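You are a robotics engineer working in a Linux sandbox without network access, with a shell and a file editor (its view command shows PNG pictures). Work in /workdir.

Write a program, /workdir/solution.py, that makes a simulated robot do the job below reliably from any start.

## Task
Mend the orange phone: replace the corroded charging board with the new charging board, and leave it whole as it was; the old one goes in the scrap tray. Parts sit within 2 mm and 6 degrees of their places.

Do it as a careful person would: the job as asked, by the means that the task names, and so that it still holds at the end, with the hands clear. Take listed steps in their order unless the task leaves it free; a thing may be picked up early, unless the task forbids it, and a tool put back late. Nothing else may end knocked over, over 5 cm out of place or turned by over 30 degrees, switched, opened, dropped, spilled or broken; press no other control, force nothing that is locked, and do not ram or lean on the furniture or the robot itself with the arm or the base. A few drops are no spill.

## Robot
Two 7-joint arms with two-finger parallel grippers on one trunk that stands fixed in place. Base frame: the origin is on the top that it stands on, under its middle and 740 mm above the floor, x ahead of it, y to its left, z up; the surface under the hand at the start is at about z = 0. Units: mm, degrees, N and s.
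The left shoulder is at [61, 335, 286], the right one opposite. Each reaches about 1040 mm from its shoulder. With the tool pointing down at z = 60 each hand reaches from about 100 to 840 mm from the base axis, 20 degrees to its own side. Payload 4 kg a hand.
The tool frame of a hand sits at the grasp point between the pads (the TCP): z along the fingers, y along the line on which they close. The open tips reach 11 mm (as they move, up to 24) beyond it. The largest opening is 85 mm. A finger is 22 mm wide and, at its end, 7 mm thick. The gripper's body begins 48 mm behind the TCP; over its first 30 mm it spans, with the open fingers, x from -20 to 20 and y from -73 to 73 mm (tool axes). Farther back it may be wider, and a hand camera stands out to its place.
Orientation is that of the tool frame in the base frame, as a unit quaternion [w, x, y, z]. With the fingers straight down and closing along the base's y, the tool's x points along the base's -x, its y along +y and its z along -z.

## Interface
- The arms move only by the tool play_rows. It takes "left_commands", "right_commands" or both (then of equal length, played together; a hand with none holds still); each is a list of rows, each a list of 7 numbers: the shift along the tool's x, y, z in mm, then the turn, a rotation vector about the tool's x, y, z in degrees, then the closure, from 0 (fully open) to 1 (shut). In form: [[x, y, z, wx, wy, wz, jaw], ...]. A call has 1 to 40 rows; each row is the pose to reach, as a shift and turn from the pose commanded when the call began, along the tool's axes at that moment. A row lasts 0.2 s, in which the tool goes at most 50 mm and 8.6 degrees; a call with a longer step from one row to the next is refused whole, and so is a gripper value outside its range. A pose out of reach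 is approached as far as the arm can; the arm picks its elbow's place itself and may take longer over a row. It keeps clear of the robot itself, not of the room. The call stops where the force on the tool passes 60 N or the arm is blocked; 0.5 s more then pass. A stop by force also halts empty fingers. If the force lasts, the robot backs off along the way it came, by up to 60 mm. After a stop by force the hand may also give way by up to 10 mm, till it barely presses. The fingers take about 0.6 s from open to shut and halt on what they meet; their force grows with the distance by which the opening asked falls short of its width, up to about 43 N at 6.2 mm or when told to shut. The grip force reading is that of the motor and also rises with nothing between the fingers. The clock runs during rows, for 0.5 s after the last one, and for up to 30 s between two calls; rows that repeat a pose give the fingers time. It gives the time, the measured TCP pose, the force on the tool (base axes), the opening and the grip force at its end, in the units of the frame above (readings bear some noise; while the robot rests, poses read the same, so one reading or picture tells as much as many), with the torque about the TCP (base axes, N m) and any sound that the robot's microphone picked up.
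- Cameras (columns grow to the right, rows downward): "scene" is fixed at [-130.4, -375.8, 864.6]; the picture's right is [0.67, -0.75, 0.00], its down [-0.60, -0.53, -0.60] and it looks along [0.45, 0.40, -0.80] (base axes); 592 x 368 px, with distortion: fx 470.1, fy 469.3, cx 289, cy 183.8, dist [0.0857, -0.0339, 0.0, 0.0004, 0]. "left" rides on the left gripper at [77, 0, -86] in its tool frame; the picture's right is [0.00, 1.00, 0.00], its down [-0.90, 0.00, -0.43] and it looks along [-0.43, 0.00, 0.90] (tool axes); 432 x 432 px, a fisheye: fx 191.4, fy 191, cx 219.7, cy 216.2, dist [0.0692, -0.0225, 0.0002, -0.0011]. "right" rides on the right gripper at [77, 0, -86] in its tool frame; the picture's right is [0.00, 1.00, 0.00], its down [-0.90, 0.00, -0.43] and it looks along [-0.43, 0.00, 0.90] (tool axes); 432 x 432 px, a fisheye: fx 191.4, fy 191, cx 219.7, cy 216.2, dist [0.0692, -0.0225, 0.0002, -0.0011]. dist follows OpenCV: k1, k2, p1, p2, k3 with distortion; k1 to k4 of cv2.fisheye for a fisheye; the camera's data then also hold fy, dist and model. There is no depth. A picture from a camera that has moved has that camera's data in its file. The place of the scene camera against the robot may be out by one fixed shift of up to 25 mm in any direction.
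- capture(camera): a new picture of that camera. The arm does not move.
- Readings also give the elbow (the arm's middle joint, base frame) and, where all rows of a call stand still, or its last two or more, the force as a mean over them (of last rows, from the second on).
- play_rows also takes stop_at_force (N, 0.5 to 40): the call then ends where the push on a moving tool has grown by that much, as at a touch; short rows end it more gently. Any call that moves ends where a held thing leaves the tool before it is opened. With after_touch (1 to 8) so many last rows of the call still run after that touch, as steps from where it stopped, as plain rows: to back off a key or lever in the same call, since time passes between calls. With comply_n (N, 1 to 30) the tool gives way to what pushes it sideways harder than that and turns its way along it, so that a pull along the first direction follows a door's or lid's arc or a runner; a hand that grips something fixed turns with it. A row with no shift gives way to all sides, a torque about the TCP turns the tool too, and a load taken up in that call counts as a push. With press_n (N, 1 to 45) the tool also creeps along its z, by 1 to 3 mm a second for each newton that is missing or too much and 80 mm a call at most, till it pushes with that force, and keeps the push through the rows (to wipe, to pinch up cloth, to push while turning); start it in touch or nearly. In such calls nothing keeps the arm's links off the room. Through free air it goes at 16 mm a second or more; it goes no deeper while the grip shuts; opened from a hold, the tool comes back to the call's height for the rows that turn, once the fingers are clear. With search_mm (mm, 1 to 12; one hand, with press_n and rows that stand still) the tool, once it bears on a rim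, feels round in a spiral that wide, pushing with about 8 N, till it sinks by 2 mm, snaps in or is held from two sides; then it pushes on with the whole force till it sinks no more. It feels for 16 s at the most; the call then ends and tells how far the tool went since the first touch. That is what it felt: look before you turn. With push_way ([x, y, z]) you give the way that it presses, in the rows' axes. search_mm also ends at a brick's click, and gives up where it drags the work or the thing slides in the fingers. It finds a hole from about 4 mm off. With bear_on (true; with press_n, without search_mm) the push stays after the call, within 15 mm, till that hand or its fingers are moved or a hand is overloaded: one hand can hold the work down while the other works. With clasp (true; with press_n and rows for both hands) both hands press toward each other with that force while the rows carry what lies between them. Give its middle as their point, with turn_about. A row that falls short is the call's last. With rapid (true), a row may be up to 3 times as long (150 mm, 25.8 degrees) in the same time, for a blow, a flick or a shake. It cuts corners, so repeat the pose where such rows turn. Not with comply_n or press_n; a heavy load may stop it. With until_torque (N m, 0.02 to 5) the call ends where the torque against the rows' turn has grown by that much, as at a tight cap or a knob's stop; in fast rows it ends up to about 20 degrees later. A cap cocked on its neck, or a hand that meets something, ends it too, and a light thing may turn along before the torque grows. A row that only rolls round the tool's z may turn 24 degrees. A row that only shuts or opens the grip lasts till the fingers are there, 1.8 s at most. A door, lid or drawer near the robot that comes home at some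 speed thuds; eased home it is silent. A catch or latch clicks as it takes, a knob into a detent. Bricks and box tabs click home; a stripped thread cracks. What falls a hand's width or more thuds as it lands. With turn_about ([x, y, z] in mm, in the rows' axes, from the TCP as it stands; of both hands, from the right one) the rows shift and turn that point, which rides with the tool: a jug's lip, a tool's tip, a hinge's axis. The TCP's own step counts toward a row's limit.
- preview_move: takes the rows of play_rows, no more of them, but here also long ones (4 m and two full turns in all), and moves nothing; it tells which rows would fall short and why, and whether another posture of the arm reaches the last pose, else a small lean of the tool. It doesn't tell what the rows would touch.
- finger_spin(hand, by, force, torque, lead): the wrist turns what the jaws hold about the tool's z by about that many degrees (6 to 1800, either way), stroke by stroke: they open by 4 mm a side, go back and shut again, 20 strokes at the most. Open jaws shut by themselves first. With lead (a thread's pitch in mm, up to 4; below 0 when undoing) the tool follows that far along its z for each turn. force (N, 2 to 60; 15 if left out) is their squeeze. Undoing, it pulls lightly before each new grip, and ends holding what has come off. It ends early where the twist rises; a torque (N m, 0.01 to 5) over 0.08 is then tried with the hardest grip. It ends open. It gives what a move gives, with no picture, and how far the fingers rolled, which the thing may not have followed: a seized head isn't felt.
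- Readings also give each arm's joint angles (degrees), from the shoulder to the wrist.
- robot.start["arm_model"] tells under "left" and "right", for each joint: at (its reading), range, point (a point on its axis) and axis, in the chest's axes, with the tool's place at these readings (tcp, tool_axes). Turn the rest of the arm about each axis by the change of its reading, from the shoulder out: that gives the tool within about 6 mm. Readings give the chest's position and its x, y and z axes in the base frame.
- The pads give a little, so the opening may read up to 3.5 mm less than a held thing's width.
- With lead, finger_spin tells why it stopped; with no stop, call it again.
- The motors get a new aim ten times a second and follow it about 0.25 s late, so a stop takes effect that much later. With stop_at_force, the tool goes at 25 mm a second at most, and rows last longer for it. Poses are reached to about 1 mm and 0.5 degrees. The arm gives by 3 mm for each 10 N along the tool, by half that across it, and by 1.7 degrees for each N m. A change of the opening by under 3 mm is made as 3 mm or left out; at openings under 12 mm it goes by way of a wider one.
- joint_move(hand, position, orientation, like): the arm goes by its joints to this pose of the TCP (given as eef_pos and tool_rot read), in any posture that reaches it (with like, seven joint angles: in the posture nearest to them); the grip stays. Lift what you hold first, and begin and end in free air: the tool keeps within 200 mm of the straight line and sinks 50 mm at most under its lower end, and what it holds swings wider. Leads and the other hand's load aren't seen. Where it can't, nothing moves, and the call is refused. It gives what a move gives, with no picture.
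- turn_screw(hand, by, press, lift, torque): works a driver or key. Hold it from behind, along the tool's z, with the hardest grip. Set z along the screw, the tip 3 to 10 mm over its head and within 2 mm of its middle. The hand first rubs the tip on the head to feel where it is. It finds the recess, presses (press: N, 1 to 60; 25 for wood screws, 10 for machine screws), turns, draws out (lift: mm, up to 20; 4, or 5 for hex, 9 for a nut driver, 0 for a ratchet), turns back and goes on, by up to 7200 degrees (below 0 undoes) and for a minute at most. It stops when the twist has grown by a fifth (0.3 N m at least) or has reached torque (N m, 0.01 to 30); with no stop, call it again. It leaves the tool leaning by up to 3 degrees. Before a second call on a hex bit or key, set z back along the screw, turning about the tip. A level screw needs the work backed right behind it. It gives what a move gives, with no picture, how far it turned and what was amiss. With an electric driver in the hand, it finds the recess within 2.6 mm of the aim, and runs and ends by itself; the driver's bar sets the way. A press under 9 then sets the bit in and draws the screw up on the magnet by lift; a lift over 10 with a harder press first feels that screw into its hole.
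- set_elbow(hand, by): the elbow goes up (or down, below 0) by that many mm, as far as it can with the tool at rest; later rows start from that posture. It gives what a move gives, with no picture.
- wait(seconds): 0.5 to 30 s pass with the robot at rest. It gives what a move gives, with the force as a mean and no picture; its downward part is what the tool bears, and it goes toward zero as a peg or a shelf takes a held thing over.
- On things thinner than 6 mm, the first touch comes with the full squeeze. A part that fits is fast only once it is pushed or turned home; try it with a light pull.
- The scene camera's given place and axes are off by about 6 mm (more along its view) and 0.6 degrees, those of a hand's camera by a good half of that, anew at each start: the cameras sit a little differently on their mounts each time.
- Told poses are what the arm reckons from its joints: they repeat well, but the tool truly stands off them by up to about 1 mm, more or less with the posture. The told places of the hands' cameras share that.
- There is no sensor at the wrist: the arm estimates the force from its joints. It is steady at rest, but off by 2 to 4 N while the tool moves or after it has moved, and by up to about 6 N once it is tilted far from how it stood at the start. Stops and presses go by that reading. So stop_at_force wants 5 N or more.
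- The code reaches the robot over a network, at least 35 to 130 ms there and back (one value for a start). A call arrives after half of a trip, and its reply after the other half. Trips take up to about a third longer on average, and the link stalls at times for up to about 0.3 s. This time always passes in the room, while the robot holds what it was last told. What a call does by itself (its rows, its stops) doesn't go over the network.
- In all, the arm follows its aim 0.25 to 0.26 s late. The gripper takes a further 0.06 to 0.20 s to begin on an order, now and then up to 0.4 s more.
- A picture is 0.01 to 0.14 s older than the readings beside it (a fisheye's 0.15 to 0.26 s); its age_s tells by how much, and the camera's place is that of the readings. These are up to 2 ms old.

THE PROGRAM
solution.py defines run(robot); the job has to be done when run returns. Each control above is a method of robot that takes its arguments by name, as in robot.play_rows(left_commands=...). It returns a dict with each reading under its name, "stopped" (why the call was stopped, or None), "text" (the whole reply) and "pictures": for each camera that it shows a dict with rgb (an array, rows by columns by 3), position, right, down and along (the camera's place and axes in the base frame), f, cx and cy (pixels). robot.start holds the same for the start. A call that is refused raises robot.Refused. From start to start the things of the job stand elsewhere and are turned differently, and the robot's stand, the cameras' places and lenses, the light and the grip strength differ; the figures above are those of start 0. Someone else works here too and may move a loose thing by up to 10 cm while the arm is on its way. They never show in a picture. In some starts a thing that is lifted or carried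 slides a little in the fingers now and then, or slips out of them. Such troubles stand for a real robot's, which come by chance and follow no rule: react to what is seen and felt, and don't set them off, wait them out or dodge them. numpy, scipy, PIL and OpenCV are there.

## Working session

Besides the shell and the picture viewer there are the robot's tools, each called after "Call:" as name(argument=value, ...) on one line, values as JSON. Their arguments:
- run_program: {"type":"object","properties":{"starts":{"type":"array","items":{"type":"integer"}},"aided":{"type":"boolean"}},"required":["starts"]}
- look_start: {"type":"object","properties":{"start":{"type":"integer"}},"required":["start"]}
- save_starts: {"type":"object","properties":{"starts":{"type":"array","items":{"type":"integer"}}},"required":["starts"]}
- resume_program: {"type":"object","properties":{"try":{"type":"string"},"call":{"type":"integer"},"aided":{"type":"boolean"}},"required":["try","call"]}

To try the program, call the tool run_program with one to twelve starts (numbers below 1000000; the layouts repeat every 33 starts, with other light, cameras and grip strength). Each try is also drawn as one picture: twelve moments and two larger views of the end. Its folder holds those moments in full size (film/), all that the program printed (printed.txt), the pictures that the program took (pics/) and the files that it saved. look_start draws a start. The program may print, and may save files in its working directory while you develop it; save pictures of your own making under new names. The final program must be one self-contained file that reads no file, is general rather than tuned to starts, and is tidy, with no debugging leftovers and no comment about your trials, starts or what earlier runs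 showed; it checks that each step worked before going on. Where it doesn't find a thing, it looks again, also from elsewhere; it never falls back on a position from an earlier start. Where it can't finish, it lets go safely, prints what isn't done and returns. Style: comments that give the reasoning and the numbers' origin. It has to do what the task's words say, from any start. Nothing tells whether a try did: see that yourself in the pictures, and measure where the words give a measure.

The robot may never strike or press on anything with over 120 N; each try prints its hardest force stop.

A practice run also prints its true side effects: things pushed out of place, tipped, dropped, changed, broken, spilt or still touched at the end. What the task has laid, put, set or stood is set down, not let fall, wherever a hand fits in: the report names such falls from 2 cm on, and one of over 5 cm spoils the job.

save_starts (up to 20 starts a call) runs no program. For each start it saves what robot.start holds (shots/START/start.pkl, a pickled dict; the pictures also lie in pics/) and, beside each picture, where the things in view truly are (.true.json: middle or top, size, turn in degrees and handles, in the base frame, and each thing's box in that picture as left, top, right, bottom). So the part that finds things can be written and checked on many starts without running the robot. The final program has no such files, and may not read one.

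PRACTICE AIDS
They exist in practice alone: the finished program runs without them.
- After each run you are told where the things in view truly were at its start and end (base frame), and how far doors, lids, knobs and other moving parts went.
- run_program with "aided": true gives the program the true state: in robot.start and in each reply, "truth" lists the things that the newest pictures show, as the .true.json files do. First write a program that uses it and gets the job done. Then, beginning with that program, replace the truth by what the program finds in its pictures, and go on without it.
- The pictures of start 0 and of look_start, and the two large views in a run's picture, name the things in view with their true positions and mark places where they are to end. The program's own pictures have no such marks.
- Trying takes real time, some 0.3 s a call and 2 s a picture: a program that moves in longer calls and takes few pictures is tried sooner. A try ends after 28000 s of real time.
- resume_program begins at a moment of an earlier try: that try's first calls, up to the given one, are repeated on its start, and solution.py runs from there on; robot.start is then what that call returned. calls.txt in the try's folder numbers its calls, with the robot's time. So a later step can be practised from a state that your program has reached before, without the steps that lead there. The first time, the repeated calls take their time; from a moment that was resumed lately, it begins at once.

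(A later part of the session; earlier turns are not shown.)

Call:
run_program(starts=[136,137,138,139,140,141,142,143,144,145,146,147])

```text
start 136: the program ran to its end; ended at 405 s after 222 calls; force stops 0; side effects: none; picture: runs/075_start136/film.png
truly, at the start (base frame, mm): new charging board middle [82.0, -173.0, 15.0], turned -94.0 degrees; phone body middle [187.0, -40.0, 31.0], turned -90.0 degrees; orange back cover middle [187.0, -40.0, 34.0], turned -90.0 degrees; scrap tray top [237.0, -215.0, 4.0], turned -90.0 degrees; leaflet middle [432.0, -110.0, 133.0], turned -93.0 degrees; scrap tray middle [237.0, -215.0, 12.0], turned -90.0 degrees
truly, at the end (base frame, mm): rugged phone battery middle [184.0, -40.0, 32.0], turned -90.0 degrees; new charging board middle [138.0, -40.0, 34.0], turned -90.0 degrees; loudspeaker box middle [142.0, -40.0, 35.0], turned -90.0 degrees; coil plate middle [178.0, -40.0, 38.0], turned -90.0 degrees; phone body middle [187.0, -40.0, 31.0], turned -90.0 degrees; orange back cover middle [187.0, -40.0, 34.0], turned -90.0 degrees; corroded charging board middle [233.0, -215.0, 6.0], turned -90.0 degrees; scrap tray top [237.0, -215.0, 4.0], turned -90.0 degrees; leaflet middle [432.0, -110.0, 133.0], turned -93.0 degrees; scrap tray middle [237.0, -215.0, 12.0], turned -90.0 degrees; parts board middle [177.0, 145.0, 7.0], turned -90.0 degrees
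The phone is mended.

start 137: the program ran to its end; ended at 409 s after 216 calls; force stops 0; side effects: none; picture: runs/075_start137/film.png
truly, at the start (base frame, mm): new charging board middle [59.0, -208.0, 15.0], turned -109.0 degrees; phone body middle [187.0, -40.0, 31.0], turned -90.0 degrees; orange back cover middle [187.0, -40.0, 34.0], turned -90.0 degrees; scrap tray top [237.0, -215.0, 4.0], turned -90.0 degrees; leaflet middle [471.0, -124.0, 133.0], turned -101.0 degrees; parts board middle [177.0, 145.0, 7.0], turned -90.0 degrees; scrap tray middle [237.0, -215.0, 12.0], turned -90.0 degrees
truly, at the end (base frame, mm): rugged phone battery middle [184.0, -40.0, 32.0], turned -90.0 degrees; new charging board middle [138.0, -40.0, 34.0], turned -90.0 degrees; loudspeaker box middle [142.0, -39.0, 35.0], turned -90.0 degrees; coil plate middle [178.0, -40.0, 38.0], turned -90.0 degrees; phone body middle [187.0, -40.0, 31.0], turned -90.0 degrees; orange back cover middle [187.0, -40.0, 34.0], turned -90.0 degrees; corroded charging board middle [232.0, -215.0, 6.0], turned -90.0 degrees; scrap tray top [237.0, -215.0, 4.0], turned -90.0 degrees; leaflet middle [471.0, -124.0, 133.0], turned -101.0 degrees; scrap tray middle [237.0, -215.0, 12.0], turned -90.0 degrees; parts board middle [177.0, 145.0, 7.0], turned -90.0 degrees
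The phone is mended.

start 138: the program ran to its end; ended at 582 s after 307 calls; force stops 0; side effects: none; picture: runs/075_start138/film.png
truly, at the start (base frame, mm): new charging board middle [77.0, -185.0, 15.0], turned -77.0 degrees; phone body middle [187.0, -40.0, 31.0], turned -90.0 degrees; orange back cover middle [187.0, -40.0, 34.0], turned -90.0 degrees; scrap tray top [237.0, -215.0, 4.0], turned -90.0 degrees; leaflet middle [450.0, -150.0, 133.0], turned -74.0 degrees; scrap tray middle [237.0, -215.0, 12.0], turned -90.0 degrees
truly, at the end (base frame, mm): rugged phone battery middle [184.0, -40.0, 32.0], turned -90.0 degrees; new charging board middle [137.0, -40.0, 34.0], turned -90.0 degrees; loudspeaker box middle [141.0, -40.0, 35.0], turned -90.0 degrees; coil plate middle [178.0, -40.0, 38.0], turned -90.0 degrees; phone body middle [187.0, -40.0, 31.0], turned -90.0 degrees; orange back cover middle [187.0, -40.0, 34.0], turned -90.0 degrees; corroded charging board middle [233.0, -215.0, 6.0], turned -90.0 degrees; scrap tray top [237.0, -215.0, 4.0], turned -90.0 degrees; leaflet middle [450.0, -150.0, 133.0], turned -74.0 degrees; scrap tray middle [237.0, -215.0, 12.0], turned -90.0 degrees; parts board middle [180.0, 142.0, 7.0], turned -87.0 degrees
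coil plate: stopped in row 12 (right hand): the held thing left the tool; the commanded pose is now the measured one
coil plate: stopped in row 34 (right hand): the held thing left the tool; the commanded pose is now the measured one
The phone is mended.

start 139: the program ran to its end; ended at 406 s after 221 calls; force stops 0; side effects: none; picture: runs/075_start139/film.png
truly, at the start (base frame, mm): new charging board middle [49.0, -167.0, 15.0], turned -90.0 degrees; phone body middle [187.0, -40.0, 31.0], turned -90.0 degrees; orange back cover middle [187.0, -40.0, 34.0], turned -90.0 degrees; scrap tray top [224.0, -170.0, 4.0], turned 102.0 degrees; leaflet middle [466.0, -113.0, 133.0], turned -73.0 degrees; scrap tray middle [224.0, -170.0, 12.0], turned 102.0 degrees
truly, at the end (base frame, mm): rugged phone battery middle [184.0, -40.0, 32.0], turned -90.0 degrees; new charging board middle [138.0, -40.0, 34.0], turned -90.0 degrees; loudspeaker box middle [142.0, -40.0, 35.0], turned -90.0 degrees; coil plate middle [177.0, -40.0, 38.0], turned -90.0 degrees; phone body middle [187.0, -40.0, 31.0], turned -90.0 degrees; orange back cover middle [187.0, -40.0, 34.0], turned -90.0 degrees; corroded charging board middle [220.0, -169.0, 6.0], turned -90.0 degrees; scrap tray top [224.0, -170.0, 4.0], turned 102.0 degrees; leaflet middle [466.0, -113.0, 133.0], turned -73.0 degrees; scrap tray middle [224.0, -170.0, 12.0], turned 102.0 degrees; parts board middle [177.0, 145.0, 7.0], turned -90.0 degrees
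The phone is mended.

start 140: the program ran to its end; ended at 441 s after 231 calls; force stops 0; side effects: none; picture: runs/075_start140/film.png
truly, at the start (base frame, mm): new charging board middle [99.0, -193.0, 15.0], turned -99.0 degrees; phone body middle [187.0, -40.0, 31.0], turned -90.0 degrees; orange back cover middle [187.0, -40.0, 34.0], turned -90.0 degrees; scrap tray top [237.0, -215.0, 4.0], turned -90.0 degrees; leaflet middle [474.0, -77.0, 133.0], turned -92.0 degrees; parts board middle [177.0, 145.0, 7.0], turned -90.0 degrees; scrap tray middle [237.0, -215.0, 12.0], turned -90.0 degrees; parts board middle [99.0, -193.0, 7.0], turned -99.0 degrees
truly, at the end (base frame, mm): rugged phone battery middle [184.0, -40.0, 32.0], turned -90.0 degrees; new charging board middle [138.0, -40.0, 34.0], turned -90.0 degrees; loudspeaker box middle [142.0, -40.0, 35.0], turned -90.0 degrees; coil plate middle [178.0, -40.0, 38.0], turned -90.0 degrees; phone body middle [187.0, -40.0, 31.0], turned -90.0 degrees; orange back cover middle [187.0, -40.0, 34.0], turned -90.0 degrees; corroded charging board middle [232.0, -214.0, 6.0], turned -90.0 degrees; scrap tray top [237.0, -215.0, 4.0], turned -90.0 degrees; leaflet middle [474.0, -77.0, 133.0], turned -92.0 degrees; scrap tray middle [237.0, -215.0, 12.0], turned -90.0 degrees; parts board middle [177.0, 145.0, 7.0], turned -90.0 degrees
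The phone is mended.

start 141: the program ran to its end; ended at 472 s after 259 calls; force stops 0; side effects: none; picture: runs/075_start141/film.png
truly, at the start (base frame, mm): new charging board middle [80.0, -191.0, 15.0], turned -110.0 degrees; phone body middle [187.0, -40.0, 31.0], turned -90.0 degrees; orange back cover middle [187.0, -40.0, 34.0], turned -90.0 degrees; scrap tray top [237.0, -215.0, 4.0], turned -90.0 degrees; leaflet middle [476.0, -60.0, 133.0], turned -99.0 degrees; scrap tray middle [237.0, -215.0, 12.0], turned -90.0 degrees
truly, at the end (base frame, mm): rugged phone battery middle [184.0, -40.0, 32.0], turned -90.0 degrees; new charging board middle [138.0, -40.0, 34.0], turned -90.0 degrees; loudspeaker box middle [142.0, -40.0, 35.0], turned -90.0 degrees; coil plate middle [177.0, -40.0, 38.0], turned -90.0 degrees; phone body middle [187.0, -40.0, 31.0], turned -90.0 degrees; orange back cover middle [187.0, -40.0, 34.0], turned -90.0 degrees; corroded charging board middle [234.0, -214.0, 6.0], turned -90.0 degrees; scrap tray top [237.0, -215.0, 4.0], turned -90.0 degrees; scrap tray middle [237.0, -215.0, 12.0], turned -90.0 degrees; leaflet middle [476.0, -60.0, 133.0], turned -99.0 degrees; parts board middle [177.0, 145.0, 7.0], turned -90.0 degrees
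back cover: stopped in row 30 (right hand): the held thing left the tool; the commanded pose is now the measured one
The phone is mended.

start 142: the program ran to its end; ended at 384 s after 211 calls; force stops 0; side effects: none; picture: runs/075_start142/film.png
truly, at the start (base frame, mm): new charging board middle [87.0, -158.0, 15.0], turned -90.0 degrees; phone body middle [187.0, 10.0, 31.0], turned -90.0 degrees; orange back cover middle [187.0, 10.0, 34.0], turned -90.0 degrees; scrap tray top [245.0, -115.0, 4.0], turned 157.0 degrees; leaflet middle [482.0, -3.0, 133.0], turned -98.0 degrees; parts board middle [177.0, 195.0, 7.0], turned -90.0 degrees; scrap tray middle [245.0, -115.0, 12.0], turned 157.0 degrees
truly, at the end (base frame, mm): rugged phone battery middle [184.0, 10.0, 32.0], turned -90.0 degrees; new charging board middle [138.0, 10.0, 34.0], turned -90.0 degrees; loudspeaker box middle [142.0, 10.0, 35.0], turned -90.0 degrees; coil plate middle [178.0, 10.0, 38.0], turned -90.0 degrees; phone body middle [187.0, 10.0, 31.0], turned -90.0 degrees; orange back cover middle [187.0, 10.0, 34.0], turned -90.0 degrees; corroded charging board middle [240.0, -114.0, 6.0], turned -90.0 degrees; scrap tray top [245.0, -115.0, 4.0], turned 157.0 degrees; parts board middle [177.0, 195.0, 7.0], turned -90.0 degrees; scrap tray middle [245.0, -115.0, 12.0], turned 157.0 degrees; leaflet middle [482.0, -3.0, 133.0], turned -98.0 degrees
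The phone is mended.

start 143: the program ran to its end; ended at 467 s after 236 calls; force stops 0; side effects: none; picture: runs/075_start143/film.png
truly, at the start (base frame, mm): new charging board middle [135.0, -167.0, 15.0], turned -89.0 degrees; phone body middle [187.0, -40.0, 31.0], turned -90.0 degrees; orange back cover middle [187.0, -40.0, 34.0], turned -90.0 degrees; scrap tray top [237.0, -215.0, 4.0], turned -90.0 degrees; leaflet middle [466.0, -135.0, 133.0], turned -97.0 degrees; parts board middle [177.0, 145.0, 7.0], turned -90.0 degrees; scrap tray middle [237.0, -215.0, 12.0], turned -90.0 degrees; parts board middle [135.0, -167.0, 7.0], turned -89.0 degrees
truly, at the end (base frame, mm): rugged phone battery middle [184.0, -40.0, 32.0], turned -90.0 degrees; new charging board middle [138.0, -40.0, 34.0], turned -90.0 degrees; loudspeaker box middle [142.0, -39.0, 35.0], turned -90.0 degrees; coil plate middle [178.0, -39.0, 38.0], turned -90.0 degrees; phone body middle [187.0, -40.0, 31.0], turned -90.0 degrees; orange back cover middle [187.0, -40.0, 34.0], turned -90.0 degrees; corroded charging board middle [234.0, -215.0, 6.0], turned -90.0 degrees; scrap tray top [237.0, -215.0, 4.0], turned -90.0 degrees; leaflet middle [466.0, -135.0, 133.0], turned -97.0 degrees; scrap tray middle [237.0, -215.0, 12.0], turned -90.0 degrees; parts board middle [177.0, 145.0, 7.0], turned -90.0 degrees; parts board middle [135.0, -167.0, 7.0], turned -89.0 degrees
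back cover: stopped in row 23 (right hand): the held thing left the tool; the commanded pose is now the measured one
coil plate: stopped in row 40 (right hand): the held thing left the tool; the commanded pose is now the measured one
The phone is mended.

start 144: the program ran to its end; ended at 417 s after 238 calls; force stops 0; side effects: none; picture: runs/075_start144/film.png
truly, at the start (base frame, mm): new charging board middle [47.0, -138.0, 15.0], turned -104.0 degrees; phone body middle [187.0, 10.0, 31.0], turned -90.0 degrees; orange back cover middle [187.0, 10.0, 34.0], turned -90.0 degrees; scrap tray top [247.0, -109.0, 4.0], turned -161.0 degrees; leaflet middle [481.0, -110.0, 133.0], turned -92.0 degrees; parts board middle [177.0, 195.0, 7.0], turned -90.0 degrees; scrap tray middle [247.0, -109.0, 12.0], turned -161.0 degrees
truly, at the end (base frame, mm): rugged phone battery middle [184.0, 10.0, 32.0], turned -90.0 degrees; new charging board middle [138.0, 10.0, 34.0], turned -90.0 degrees; loudspeaker box middle [142.0, 10.0, 35.0], turned -90.0 degrees; coil plate middle [178.0, 10.0, 38.0], turned -90.0 degrees; phone body middle [187.0, 10.0, 31.0], turned -90.0 degrees; orange back cover middle [187.0, 10.0, 34.0], turned -90.0 degrees; corroded charging board middle [242.0, -108.0, 6.0], turned -90.0 degrees; scrap tray top [247.0, -109.0, 4.0], turned -161.0 degrees; leaflet middle [481.0, -110.0, 133.0], turned -92.0 degrees; parts board middle [177.0, 195.0, 7.0], turned -90.0 degrees; scrap tray middle [247.0, -109.0, 12.0], turned -161.0 degrees
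loudspeaker box: the board under it comes along
The phone is mended.

start 145: the program ran to its end; ended at 431 s after 232 calls; force stops 0; side effects: none; picture: runs/075_start145/film.png
truly, at the start (base frame, mm): new charging board middle [76.0, -177.0, 15.0], turned -75.0 degrees; phone body middle [187.0, -40.0, 31.0], turned -90.0 degrees; orange back cover middle [187.0, -40.0, 34.0], turned -90.0 degrees; scrap tray top [241.0, -170.0, 4.0], turned -21.0 degrees; leaflet middle [480.0, -94.0, 133.0], turned -79.0 degrees
truly, at the end (base frame, mm): rugged phone battery middle [184.0, -40.0, 32.0], turned -90.0 degrees; new charging board middle [138.0, -40.0, 34.0], turned -90.0 degrees; loudspeaker box middle [142.0, -40.0, 35.0], turned -90.0 degrees; coil plate middle [178.0, -40.0, 38.0], turned -90.0 degrees; phone body middle [187.0, -40.0, 31.0], turned -90.0 degrees; orange back cover middle [187.0, -40.0, 34.0], turned -90.0 degrees; corroded charging board middle [237.0, -169.0, 6.0], turned -90.0 degrees; scrap tray top [241.0, -170.0, 4.0], turned -21.0 degrees; leaflet middle [480.0, -94.0, 133.0], turned -79.0 degrees; scrap tray middle [241.0, -170.0, 12.0], turned -21.0 degrees; parts board middle [177.0, 145.0, 7.0], turned -90.0 degrees
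The phone is mended.

start 146: the program ran to its end; ended at 406 s after 223 calls; force stops 0; side effects: none; picture: runs/075_start146/film.png
truly, at the start (base frame, mm): new charging board middle [99.0, -203.0, 15.0], turned -65.0 degrees; phone body middle [187.0, -40.0, 31.0], turned -90.0 degrees; orange back cover middle [187.0, -40.0, 34.0], turned -90.0 degrees; scrap tray top [237.0, -215.0, 4.0], turned -90.0 degrees; leaflet middle [440.0, 15.0, 133.0], turned -77.0 degrees; parts board middle [177.0, 145.0, 7.0], turned -90.0 degrees; scrap tray middle [237.0, -215.0, 12.0], turned -90.0 degrees; parts board middle [99.0, -203.0, 7.0], turned -65.0 degrees
truly, at the end (base frame, mm): rugged phone battery middle [184.0, -40.0, 32.0], turned -90.0 degrees; new charging board middle [138.0, -40.0, 34.0], turned -89.0 degrees; loudspeaker box middle [142.0, -40.0, 35.0], turned -90.0 degrees; coil plate middle [178.0, -40.0, 38.0], turned -90.0 degrees; phone body middle [187.0, -40.0, 31.0], turned -90.0 degrees; orange back cover middle [187.0, -40.0, 34.0], turned -90.0 degrees; corroded charging board middle [233.0, -214.0, 6.0], turned -90.0 degrees; scrap tray top [237.0, -215.0, 4.0], turned -90.0 degrees; scrap tray middle [237.0, -215.0, 12.0], turned -90.0 degrees; leaflet middle [440.0, 15.0, 133.0], turned -77.0 degrees; parts board middle [177.0, 145.0, 7.0], turned -90.0 degrees; parts board middle [99.0, -203.0, 7.0], turned -65.0 degrees
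The phone is mended.

start 147: the program ran to its end; ended at 421 s after 220 calls; force stops 0; side effects: none; picture: runs/075_start147/film.png
truly, at the start (base frame, mm): new charging board middle [43.0, -182.0, 15.0], turned -75.0 degrees; phone body middle [187.0, -40.0, 31.0], turned -90.0 degrees; orange back cover middle [187.0, -40.0, 34.0], turned -90.0 degrees; scrap tray top [237.0, -215.0, 4.0], turned -90.0 degrees; leaflet middle [474.0, -141.0, 133.0], turned -89.0 degrees; parts board middle [177.0, 145.0, 7.0], turned -90.0 degrees; scrap tray middle [237.0, -215.0, 12.0], turned -90.0 degrees
truly, at the end (base frame, mm): rugged phone battery middle [184.0, -40.0, 32.0], turned -90.0 degrees; new charging board middle [137.0, -40.0, 34.0], turned -90.0 degrees; loudspeaker box middle [142.0, -40.0, 35.0], turned -90.0 degrees; coil plate middle [178.0, -40.0, 38.0], turned -90.0 degrees; phone body middle [187.0, -40.0, 31.0], turned -90.0 degrees; orange back cover middle [187.0, -40.0, 34.0], turned -90.0 degrees; corroded charging board middle [233.0, -214.0, 6.0], turned -90.0 degrees; scrap tray top [237.0, -215.0, 4.0], turned -90.0 degrees; leaflet middle [474.0, -141.0, 133.0], turned -89.0 degrees; scrap tray middle [237.0, -215.0, 12.0], turned -90.0 degrees; parts board middle [177.0, 145.0, 7.0], turned -90.0 degrees
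The phone is mended.
```

Call:
run_program(starts=[148,149,150,151,152,153,154,155,156,157,158,159])

```text
start 148: the program ran to its end; ended at 563 s after 305 calls; force stops 0; side effects: none; picture: runs/076_start148/film.png
truly, at the start (base frame, mm): new charging board middle [124.0, -177.0, 15.0], turned -91.0 degrees; phone body middle [187.0, -40.0, 31.0], turned -90.0 degrees; orange back cover middle [187.0, -40.0, 34.0], turned -90.0 degrees; scrap tray top [237.0, -215.0, 4.0], turned -90.0 degrees; leaflet middle [437.0, 44.0, 133.0], turned -81.0 degrees; parts board middle [177.0, 145.0, 7.0], turned -90.0 degrees; scrap tray middle [237.0, -215.0, 12.0], turned -90.0 degrees; parts board middle [124.0, -177.0, 7.0], turned -91.0 degrees
truly, at the end (base frame, mm): rugged phone battery middle [184.0, -40.0, 32.0], turned -90.0 degrees; new charging board middle [138.0, -40.0, 34.0], turned -90.0 degrees; loudspeaker box middle [142.0, -40.0, 35.0], turned -90.0 degrees; coil plate middle [178.0, -39.0, 38.0], turned -90.0 degrees; phone body middle [187.0, -40.0, 31.0], turned -90.0 degrees; orange back cover middle [187.0, -40.0, 34.0], turned -90.0 degrees; corroded charging board middle [234.0, -215.0, 6.0], turned -90.0 degrees; scrap tray top [237.0, -215.0, 4.0], turned -90.0 degrees; scrap tray middle [237.0, -215.0, 12.0], turned -90.0 degrees; leaflet middle [437.0, 44.0, 133.0], turned -81.0 degrees; parts board middle [178.0, 144.0, 7.0], turned -90.0 degrees; parts board middle [124.0, -177.0, 7.0], turned -91.0 degrees
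loudspeaker box: the board under it comes along
back cover: stopped in row 19 (right hand): the held thing left the tool; the commanded pose is now the measured one
back cover: stopped in row 5 (right hand): the held thing left the tool; the commanded pose is now the measured one
The phone is mended.

start 149: the program ran to its end; ended at 417 s after 241 calls; force stops 0; side effects: none; picture: runs/076_start149/film.png
truly, at the start (base frame, mm): new charging board middle [74.0, -186.0, 15.0], turned -84.0 degrees; phone body middle [187.0, 10.0, 31.0], turned -90.0 degrees; orange back cover middle [187.0, 10.0, 34.0], turned -90.0 degrees; scrap tray top [231.0, -135.0, 4.0], turned -134.0 degrees; leaflet middle [478.0, -128.0, 133.0], turned -86.0 degrees; parts board middle [177.0, 195.0, 7.0], turned -90.0 degrees; scrap tray middle [231.0, -135.0, 12.0], turned -134.0 degrees
truly, at the end (base frame, mm): rugged phone battery middle [184.0, 10.0, 32.0], turned -90.0 degrees; new charging board middle [138.0, 10.0, 34.0], turned -90.0 degrees; loudspeaker box middle [143.0, 10.0, 35.0], turned -90.0 degrees; coil plate middle [178.0, 10.0, 38.0], turned -90.0 degrees; phone body middle [187.0, 10.0, 31.0], turned -90.0 degrees; orange back cover middle [187.0, 10.0, 34.0], turned -90.0 degrees; corroded charging board middle [226.0, -134.0, 6.0], turned -90.0 degrees; scrap tray top [231.0, -135.0, 4.0], turned -134.0 degrees; leaflet middle [478.0, -128.0, 133.0], turned -86.0 degrees; scrap tray middle [231.0, -135.0, 12.0], turned -134.0 degrees; parts board middle [177.0, 195.0, 7.0], turned -90.0 degrees
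The phone is mended.

start 150: the program ran to its end; ended at 457 s after 251 calls; force stops 0; side effects: none; picture: runs/076_start150/film.png
truly, at the start (base frame, mm): new charging board middle [123.0, -181.0, 15.0], turned -68.0 degrees; phone body middle [187.0, -40.0, 31.0], turned -90.0 degrees; orange back cover middle [187.0, -40.0, 34.0], turned -90.0 degrees; scrap tray top [237.0, -215.0, 4.0], turned -90.0 degrees; leaflet middle [482.0, -90.0, 133.0], turned -77.0 degrees; parts board middle [177.0, 145.0, 7.0], turned -90.0 degrees; scrap tray middle [237.0, -215.0, 12.0], turned -90.0 degrees; parts board middle [123.0, -181.0, 7.0], turned -68.0 degrees
truly, at the end (base frame, mm): rugged phone battery middle [184.0, -40.0, 32.0], turned -90.0 degrees; new charging board middle [139.0, -39.0, 34.0], turned -90.0 degrees; loudspeaker box middle [143.0, -40.0, 35.0], turned -90.0 degrees; coil plate middle [177.0, -40.0, 38.0], turned -90.0 degrees; phone body middle [187.0, -40.0, 31.0], turned -90.0 degrees; orange back cover middle [187.0, -40.0, 34.0], turned -90.0 degrees; corroded charging board middle [233.0, -214.0, 6.0], turned -90.0 degrees; scrap tray top [237.0, -215.0, 4.0], turned -90.0 degrees; leaflet middle [482.0, -90.0, 133.0], turned -77.0 degrees; scrap tray middle [237.0, -215.0, 12.0], turned -90.0 degrees; parts board middle [177.0, 145.0, 7.0], turned -90.0 degrees; parts board middle [123.0, -181.0, 7.0], turned -68.0 degrees
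loudspeaker box: the board under it comes along
coil plate: stopped in row 3 (right hand): the held thing left the tool; the commanded pose is now the measured one
The phone is mended.

start 151: the program ran to its end; ended at 407 s after 226 calls; force stops 0; side effects: none; picture: runs/076_start151/film.png
truly, at the start (base frame, mm): new charging board middle [85.0, -190.0, 15.0], turned -106.0 degrees; phone body middle [187.0, -40.0, 31.0], turned -90.0 degrees; orange back cover middle [187.0, -40.0, 34.0], turned -90.0 degrees; scrap tray top [240.0, -175.0, 4.0], turned 97.0 degrees; leaflet middle [464.0, -63.0, 133.0], turned -77.0 degrees
truly, at the end (base frame, mm): rugged phone battery middle [184.0, -40.0, 32.0], turned -90.0 degrees; new charging board middle [138.0, -40.0, 34.0], turned -90.0 degrees; loudspeaker box middle [142.0, -40.0, 35.0], turned -90.0 degrees; coil plate middle [178.0, -40.0, 38.0], turned -90.0 degrees; phone body middle [187.0, -40.0, 31.0], turned -90.0 degrees; orange back cover middle [187.0, -40.0, 34.0], turned -90.0 degrees; corroded charging board middle [236.0, -174.0, 6.0], turned -90.0 degrees; scrap tray top [240.0, -175.0, 4.0], turned 97.0 degrees; leaflet middle [464.0, -63.0, 133.0], turned -77.0 degrees; scrap tray middle [240.0, -175.0, 12.0], turned 97.0 degrees; parts board middle [177.0, 145.0, 7.0], turned -90.0 degrees
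The phone is mended.

start 152: the program ran to its end; ended at 512 s after 260 calls; force stops 0; side effects: none; picture: runs/076_start152/film.png
truly, at the start (base frame, mm): new charging board middle [50.0, -182.0, 15.0], turned -103.0 degrees; phone body middle [187.0, -40.0, 31.0], turned -90.0 degrees; orange back cover middle [187.0, -40.0, 34.0], turned -90.0 degrees; scrap tray top [237.0, -215.0, 4.0], turned -90.0 degrees; leaflet middle [438.0, -114.0, 133.0], turned -87.0 degrees; scrap tray middle [237.0, -215.0, 12.0], turned -90.0 degrees
truly, at the end (base frame, mm): rugged phone battery middle [184.0, -40.0, 32.0], turned -90.0 degrees; new charging board middle [137.0, -40.0, 34.0], turned -90.0 degrees; loudspeaker box middle [142.0, -40.0, 35.0], turned -90.0 degrees; coil plate middle [178.0, -41.0, 38.0], turned -90.0 degrees; phone body middle [187.0, -40.0, 31.0], turned -90.0 degrees; orange back cover middle [187.0, -40.0, 34.0], turned -90.0 degrees; corroded charging board middle [232.0, -215.0, 6.0], turned -90.0 degrees; scrap tray top [237.0, -215.0, 4.0], turned -90.0 degrees; leaflet middle [438.0, -114.0, 133.0], turned -87.0 degrees; scrap tray middle [237.0, -215.0, 12.0], turned -90.0 degrees; parts board middle [177.0, 145.0, 7.0], turned -90.0 degrees
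coil plate: stopped in row 24 (right hand): the held thing left the tool; the commanded pose is now the measured one
The phone is mended.

start 153: the program ran to its end; ended at 421 s after 230 calls; force stops 0; side effects: none; picture: runs/076_start153/film.png
truly, at the start (base frame, mm): new charging board middle [36.0, -112.0, 15.0], turned -93.0 degrees; phone body middle [187.0, -40.0, 31.0], turned -90.0 degrees; orange back cover middle [187.0, -40.0, 34.0], turned -90.0 degrees; scrap tray top [237.0, -215.0, 4.0], turned -90.0 degrees; leaflet middle [474.0, -27.0, 133.0], turned -84.0 degrees
truly, at the end (base frame, mm): rugged phone battery middle [184.0, -40.0, 32.0], turned -90.0 degrees; new charging board middle [139.0, -40.0, 34.0], turned -90.0 degrees; loudspeaker box middle [142.0, -40.0, 35.0], turned -90.0 degrees; coil plate middle [178.0, -40.0, 38.0], turned -90.0 degrees; phone body middle [187.0, -40.0, 31.0], turned -90.0 degrees; orange back cover middle [187.0, -40.0, 34.0], turned -90.0 degrees; corroded charging board middle [233.0, -215.0, 6.0], turned -90.0 degrees; scrap tray top [237.0, -215.0, 4.0], turned -90.0 degrees; scrap tray middle [237.0, -215.0, 12.0], turned -90.0 degrees; leaflet middle [474.0, -27.0, 133.0], turned -84.0 degrees; parts board middle [177.0, 145.0, 7.0], turned -90.0 degrees
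The phone is mended.

start 154: the program ran to its end; ended at 406 s after 218 calls; force stops 0; side effects: none; picture: runs/076_start154/film.png
truly, at the start (base frame, mm): new charging board middle [45.0, -122.0, 15.0], turned -64.0 degrees; phone body middle [187.0, 10.0, 31.0], turned -90.0 degrees; orange back cover middle [187.0, 10.0, 34.0], turned -90.0 degrees; scrap tray top [213.0, -162.0, 4.0], turned -105.0 degrees; leaflet middle [478.0, -53.0, 133.0], turned -104.0 degrees; parts board middle [177.0, 195.0, 7.0], turned -90.0 degrees; scrap tray middle [213.0, -162.0, 12.0], turned -105.0 degrees
truly, at the end (base frame, mm): rugged phone battery middle [184.0, 10.0, 32.0], turned -90.0 degrees; new charging board middle [138.0, 10.0, 34.0], turned -90.0 degrees; loudspeaker box middle [142.0, 11.0, 35.0], turned -90.0 degrees; coil plate middle [177.0, 10.0, 38.0], turned -90.0 degrees; phone body middle [187.0, 10.0, 31.0], turned -90.0 degrees; orange back cover middle [187.0, 10.0, 34.0], turned -90.0 degrees; corroded charging board middle [209.0, -161.0, 6.0], turned -90.0 degrees; scrap tray top [213.0, -162.0, 4.0], turned -105.0 degrees; leaflet middle [478.0, -53.0, 133.0], turned -104.0 degrees; scrap tray middle [213.0, -162.0, 12.0], turned -105.0 degrees; parts board middle [177.0, 195.0, 7.0], turned -90.0 degrees
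The phone is mended.

start 155: the program ran to its end; ended at 409 s after 220 calls; force stops 0; side effects: none; picture: runs/076_start155/film.png
truly, at the start (base frame, mm): new charging board middle [48.0, -178.0, 15.0], turned -54.0 degrees; phone body middle [187.0, -40.0, 31.0], turned -90.0 degrees; orange back cover middle [187.0, -40.0, 34.0], turned -90.0 degrees; scrap tray top [241.0, -158.0, 4.0], turned -168.0 degrees; leaflet middle [468.0, -22.0, 133.0], turned -80.0 degrees; parts board middle [177.0, 145.0, 7.0], turned -90.0 degrees; scrap tray middle [241.0, -158.0, 12.0], turned -168.0 degrees
truly, at the end (base frame, mm): rugged phone battery middle [184.0, -40.0, 32.0], turned -90.0 degrees; new charging board middle [138.0, -39.0, 34.0], turned -90.0 degrees; loudspeaker box middle [142.0, -40.0, 35.0], turned -90.0 degrees; coil plate middle [177.0, -40.0, 38.0], turned -90.0 degrees; phone body middle [187.0, -40.0, 31.0], turned -90.0 degrees; orange back cover middle [187.0, -40.0, 34.0], turned -90.0 degrees; corroded charging board middle [238.0, -156.0, 6.0], turned -90.0 degrees; scrap tray top [241.0, -157.0, 4.0], turned -168.0 degrees; scrap tray middle [241.0, -157.0, 12.0], turned -168.0 degrees; leaflet middle [468.0, -22.0, 133.0], turned -80.0 degrees; parts board middle [177.0, 145.0, 7.0], turned -90.0 degrees
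The phone is mended.

start 156: the program ran to its end; ended at 489 s after 271 calls; force stops 0; side effects: none; picture: runs/076_start156/film.png
truly, at the start (base frame, mm): new charging board middle [80.0, -185.0, 15.0], turned -114.0 degrees; phone body middle [187.0, -40.0, 31.0], turned -90.0 degrees; orange back cover middle [187.0, -40.0, 34.0], turned -90.0 degrees; scrap tray top [237.0, -215.0, 4.0], turned -90.0 degrees; leaflet middle [493.0, -112.0, 133.0], turned -89.0 degrees; scrap tray middle [237.0, -215.0, 12.0], turned -90.0 degrees
truly, at the end (base frame, mm): rugged phone battery middle [184.0, -40.0, 32.0], turned -90.0 degrees; new charging board middle [138.0, -40.0, 34.0], turned -90.0 degrees; loudspeaker box middle [142.0, -40.0, 35.0], turned -90.0 degrees; coil plate middle [178.0, -40.0, 38.0], turned -90.0 degrees; phone body middle [187.0, -40.0, 31.0], turned -90.0 degrees; orange back cover middle [187.0, -40.0, 34.0], turned -90.0 degrees; corroded charging board middle [232.0, -215.0, 6.0], turned -90.0 degrees; scrap tray top [237.0, -215.0, 4.0], turned -90.0 degrees; leaflet middle [493.0, -112.0, 133.0], turned -89.0 degrees; scrap tray middle [237.0, -215.0, 12.0], turned -90.0 degrees; parts board middle [177.0, 145.0, 7.0], turned -90.0 degrees
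The phone is mended.

start 157: the program ran to its end; ended at 435 s after 237 calls; force stops 0; side effects: none; picture: runs/076_start157/film.png
truly, at the start (base frame, mm): new charging board middle [106.0, -175.0, 15.0], turned -103.0 degrees; phone body middle [187.0, -40.0, 31.0], turned -90.0 degrees; orange back cover middle [187.0, -40.0, 34.0], turned -90.0 degrees; scrap tray top [237.0, -215.0, 4.0], turned -90.0 degrees; leaflet middle [447.0, 42.0, 133.0], turned -84.0 degrees; parts board middle [177.0, 145.0, 7.0], turned -90.0 degrees; scrap tray middle [237.0, -215.0, 12.0], turned -90.0 degrees
truly, at the end (base frame, mm): rugged phone battery middle [184.0, -40.0, 32.0], turned -90.0 degrees; new charging board middle [139.0, -40.0, 34.0], turned -90.0 degrees; loudspeaker box middle [143.0, -40.0, 35.0], turned -90.0 degrees; coil plate middle [178.0, -40.0, 38.0], turned -90.0 degrees; phone body middle [187.0, -40.0, 31.0], turned -90.0 degrees; orange back cover middle [187.0, -40.0, 34.0], turned -90.0 degrees; corroded charging board middle [234.0, -215.0, 6.0], turned -90.0 degrees; scrap tray top [237.0, -215.0, 4.0], turned -90.0 degrees; scrap tray middle [237.0, -215.0, 12.0], turned -90.0 degrees; leaflet middle [447.0, 42.0, 133.0], turned -84.0 degrees; parts board middle [177.0, 145.0, 7.0], turned -90.0 degrees
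coil plate: stopped in row 3 (right hand): the held thing left the tool; the commanded pose is now the measured one
The phone is mended.

start 158: the program ran to its end; ended at 408 s after 232 calls; force stops 0; side effects: none; picture: runs/076_start158/film.png
truly, at the start (base frame, mm): new charging board middle [104.0, -137.0, 15.0], turned -66.0 degrees; phone body middle [187.0, 10.0, 31.0], turned -90.0 degrees; orange back cover middle [187.0, 10.0, 34.0], turned -90.0 degrees; scrap tray top [237.0, -165.0, 4.0], turned -90.0 degrees; leaflet middle [456.0, 38.0, 133.0], turned -99.0 degrees; scrap tray middle [237.0, -165.0, 12.0], turned -90.0 degrees; parts board middle [177.0, 195.0, 7.0], turned -90.0 degrees
truly, at the end (base frame, mm): rugged phone battery middle [184.0, 10.0, 32.0], turned -90.0 degrees; new charging board middle [138.0, 10.0, 34.0], turned -90.0 degrees; loudspeaker box middle [142.0, 11.0, 35.0], turned -90.0 degrees; coil plate middle [177.0, 10.0, 38.0], turned -90.0 degrees; phone body middle [187.0, 10.0, 31.0], turned -90.0 degrees; orange back cover middle [187.0, 10.0, 34.0], turned -90.0 degrees; corroded charging board middle [233.0, -164.0, 6.0], turned -90.0 degrees; scrap tray top [237.0, -165.0, 4.0], turned -90.0 degrees; leaflet middle [456.0, 38.0, 133.0], turned -99.0 degrees; scrap tray middle [237.0, -165.0, 12.0], turned -90.0 degrees; parts board middle [177.0, 195.0, 7.0], turned -90.0 degrees
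The phone is mended.

start 159: the program ran to its end; ended at 413 s after 221 calls; force stops 0; side effects: none; picture: runs/076_start159/film.png
truly, at the start (base frame, mm): new charging board middle [51.0, -156.0, 15.0], turned -108.0 degrees; phone body middle [187.0, -40.0, 31.0], turned -90.0 degrees; orange back cover middle [187.0, -40.0, 34.0], turned -90.0 degrees; scrap tray top [237.0, -215.0, 4.0], turned -90.0 degrees; leaflet middle [474.0, -26.0, 133.0], turned -99.0 degrees; scrap tray middle [237.0, -215.0, 12.0], turned -90.0 degrees
truly, at the end (base frame, mm): rugged phone battery middle [184.0, -40.0, 32.0], turned -90.0 degrees; new charging board middle [138.0, -40.0, 34.0], turned -90.0 degrees; loudspeaker box middle [142.0, -40.0, 35.0], turned -90.0 degrees; coil plate middle [178.0, -40.0, 38.0], turned -90.0 degrees; phone body middle [187.0, -40.0, 31.0], turned -90.0 degrees; orange back cover middle [187.0, -40.0, 34.0], turned -90.0 degrees; corroded charging board middle [233.0, -214.0, 6.0], turned -90.0 degrees; scrap tray top [237.0, -215.0, 4.0], turned -90.0 degrees; scrap tray middle [237.0, -215.0, 12.0], turned -90.0 degrees; leaflet middle [474.0, -26.0, 133.0], turned -99.0 degrees; parts board middle [177.0, 145.0, 7.0], turned -90.0 degrees
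The phone is mended.
```

```bash
cd /workdir && cmp solution.py runs/076_start159/solution.py && echo "same as tried"; grep -n "open(\|pickle\|truth\|imwrite\|sleep" solution.py | grep -v "arm.open\|self.open\|def open"; grep -n -i "trial\|earlier run\|start [0-9]\|debug" solution.py; R="runs/073_* runs/075_* runs/076_*"; echo tries $(ls -d $R | wc -l); for d in $R; do cat $d/printed.txt; done | sed 's/: stopped in row.*/ slip/' | sort | uniq -c; echo slip-tries $(for d in $R; do grep -l "left the tool" $d/printed.txt; done | wc -l) cling-tries $(for d in $R; do grep -l "comes along" $d/printed.txt; done | wc -l)
```

```text
same as tried
tries 36
     36 The phone is mended.
      5 back cover slip
      9 coil plate slip
      7 loudspeaker box: the board under it comes along
slip-tries 11 cling-tries 6
```

View /workdir/runs/076_start148/film.png

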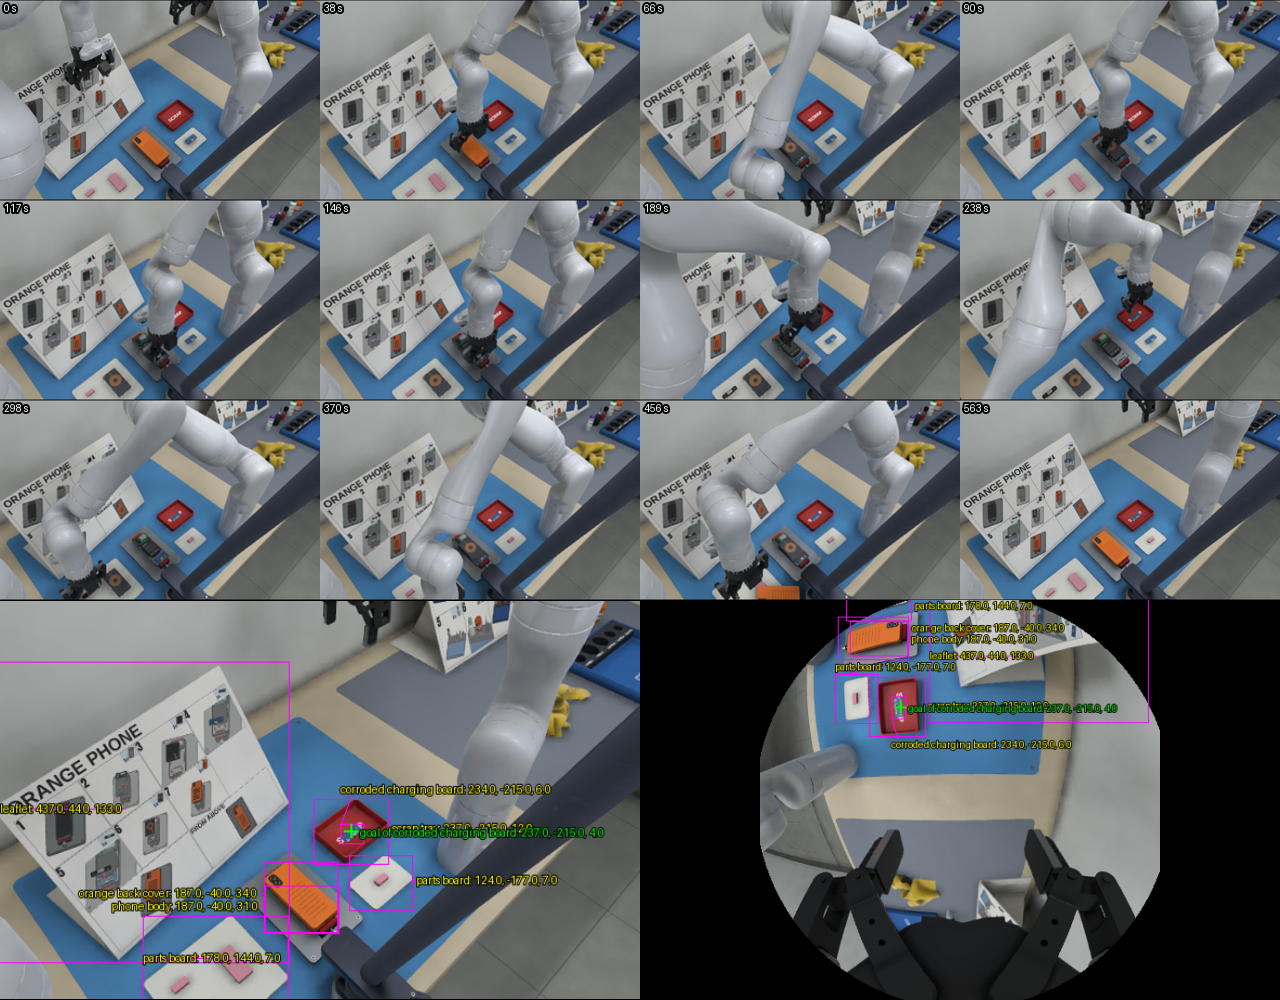

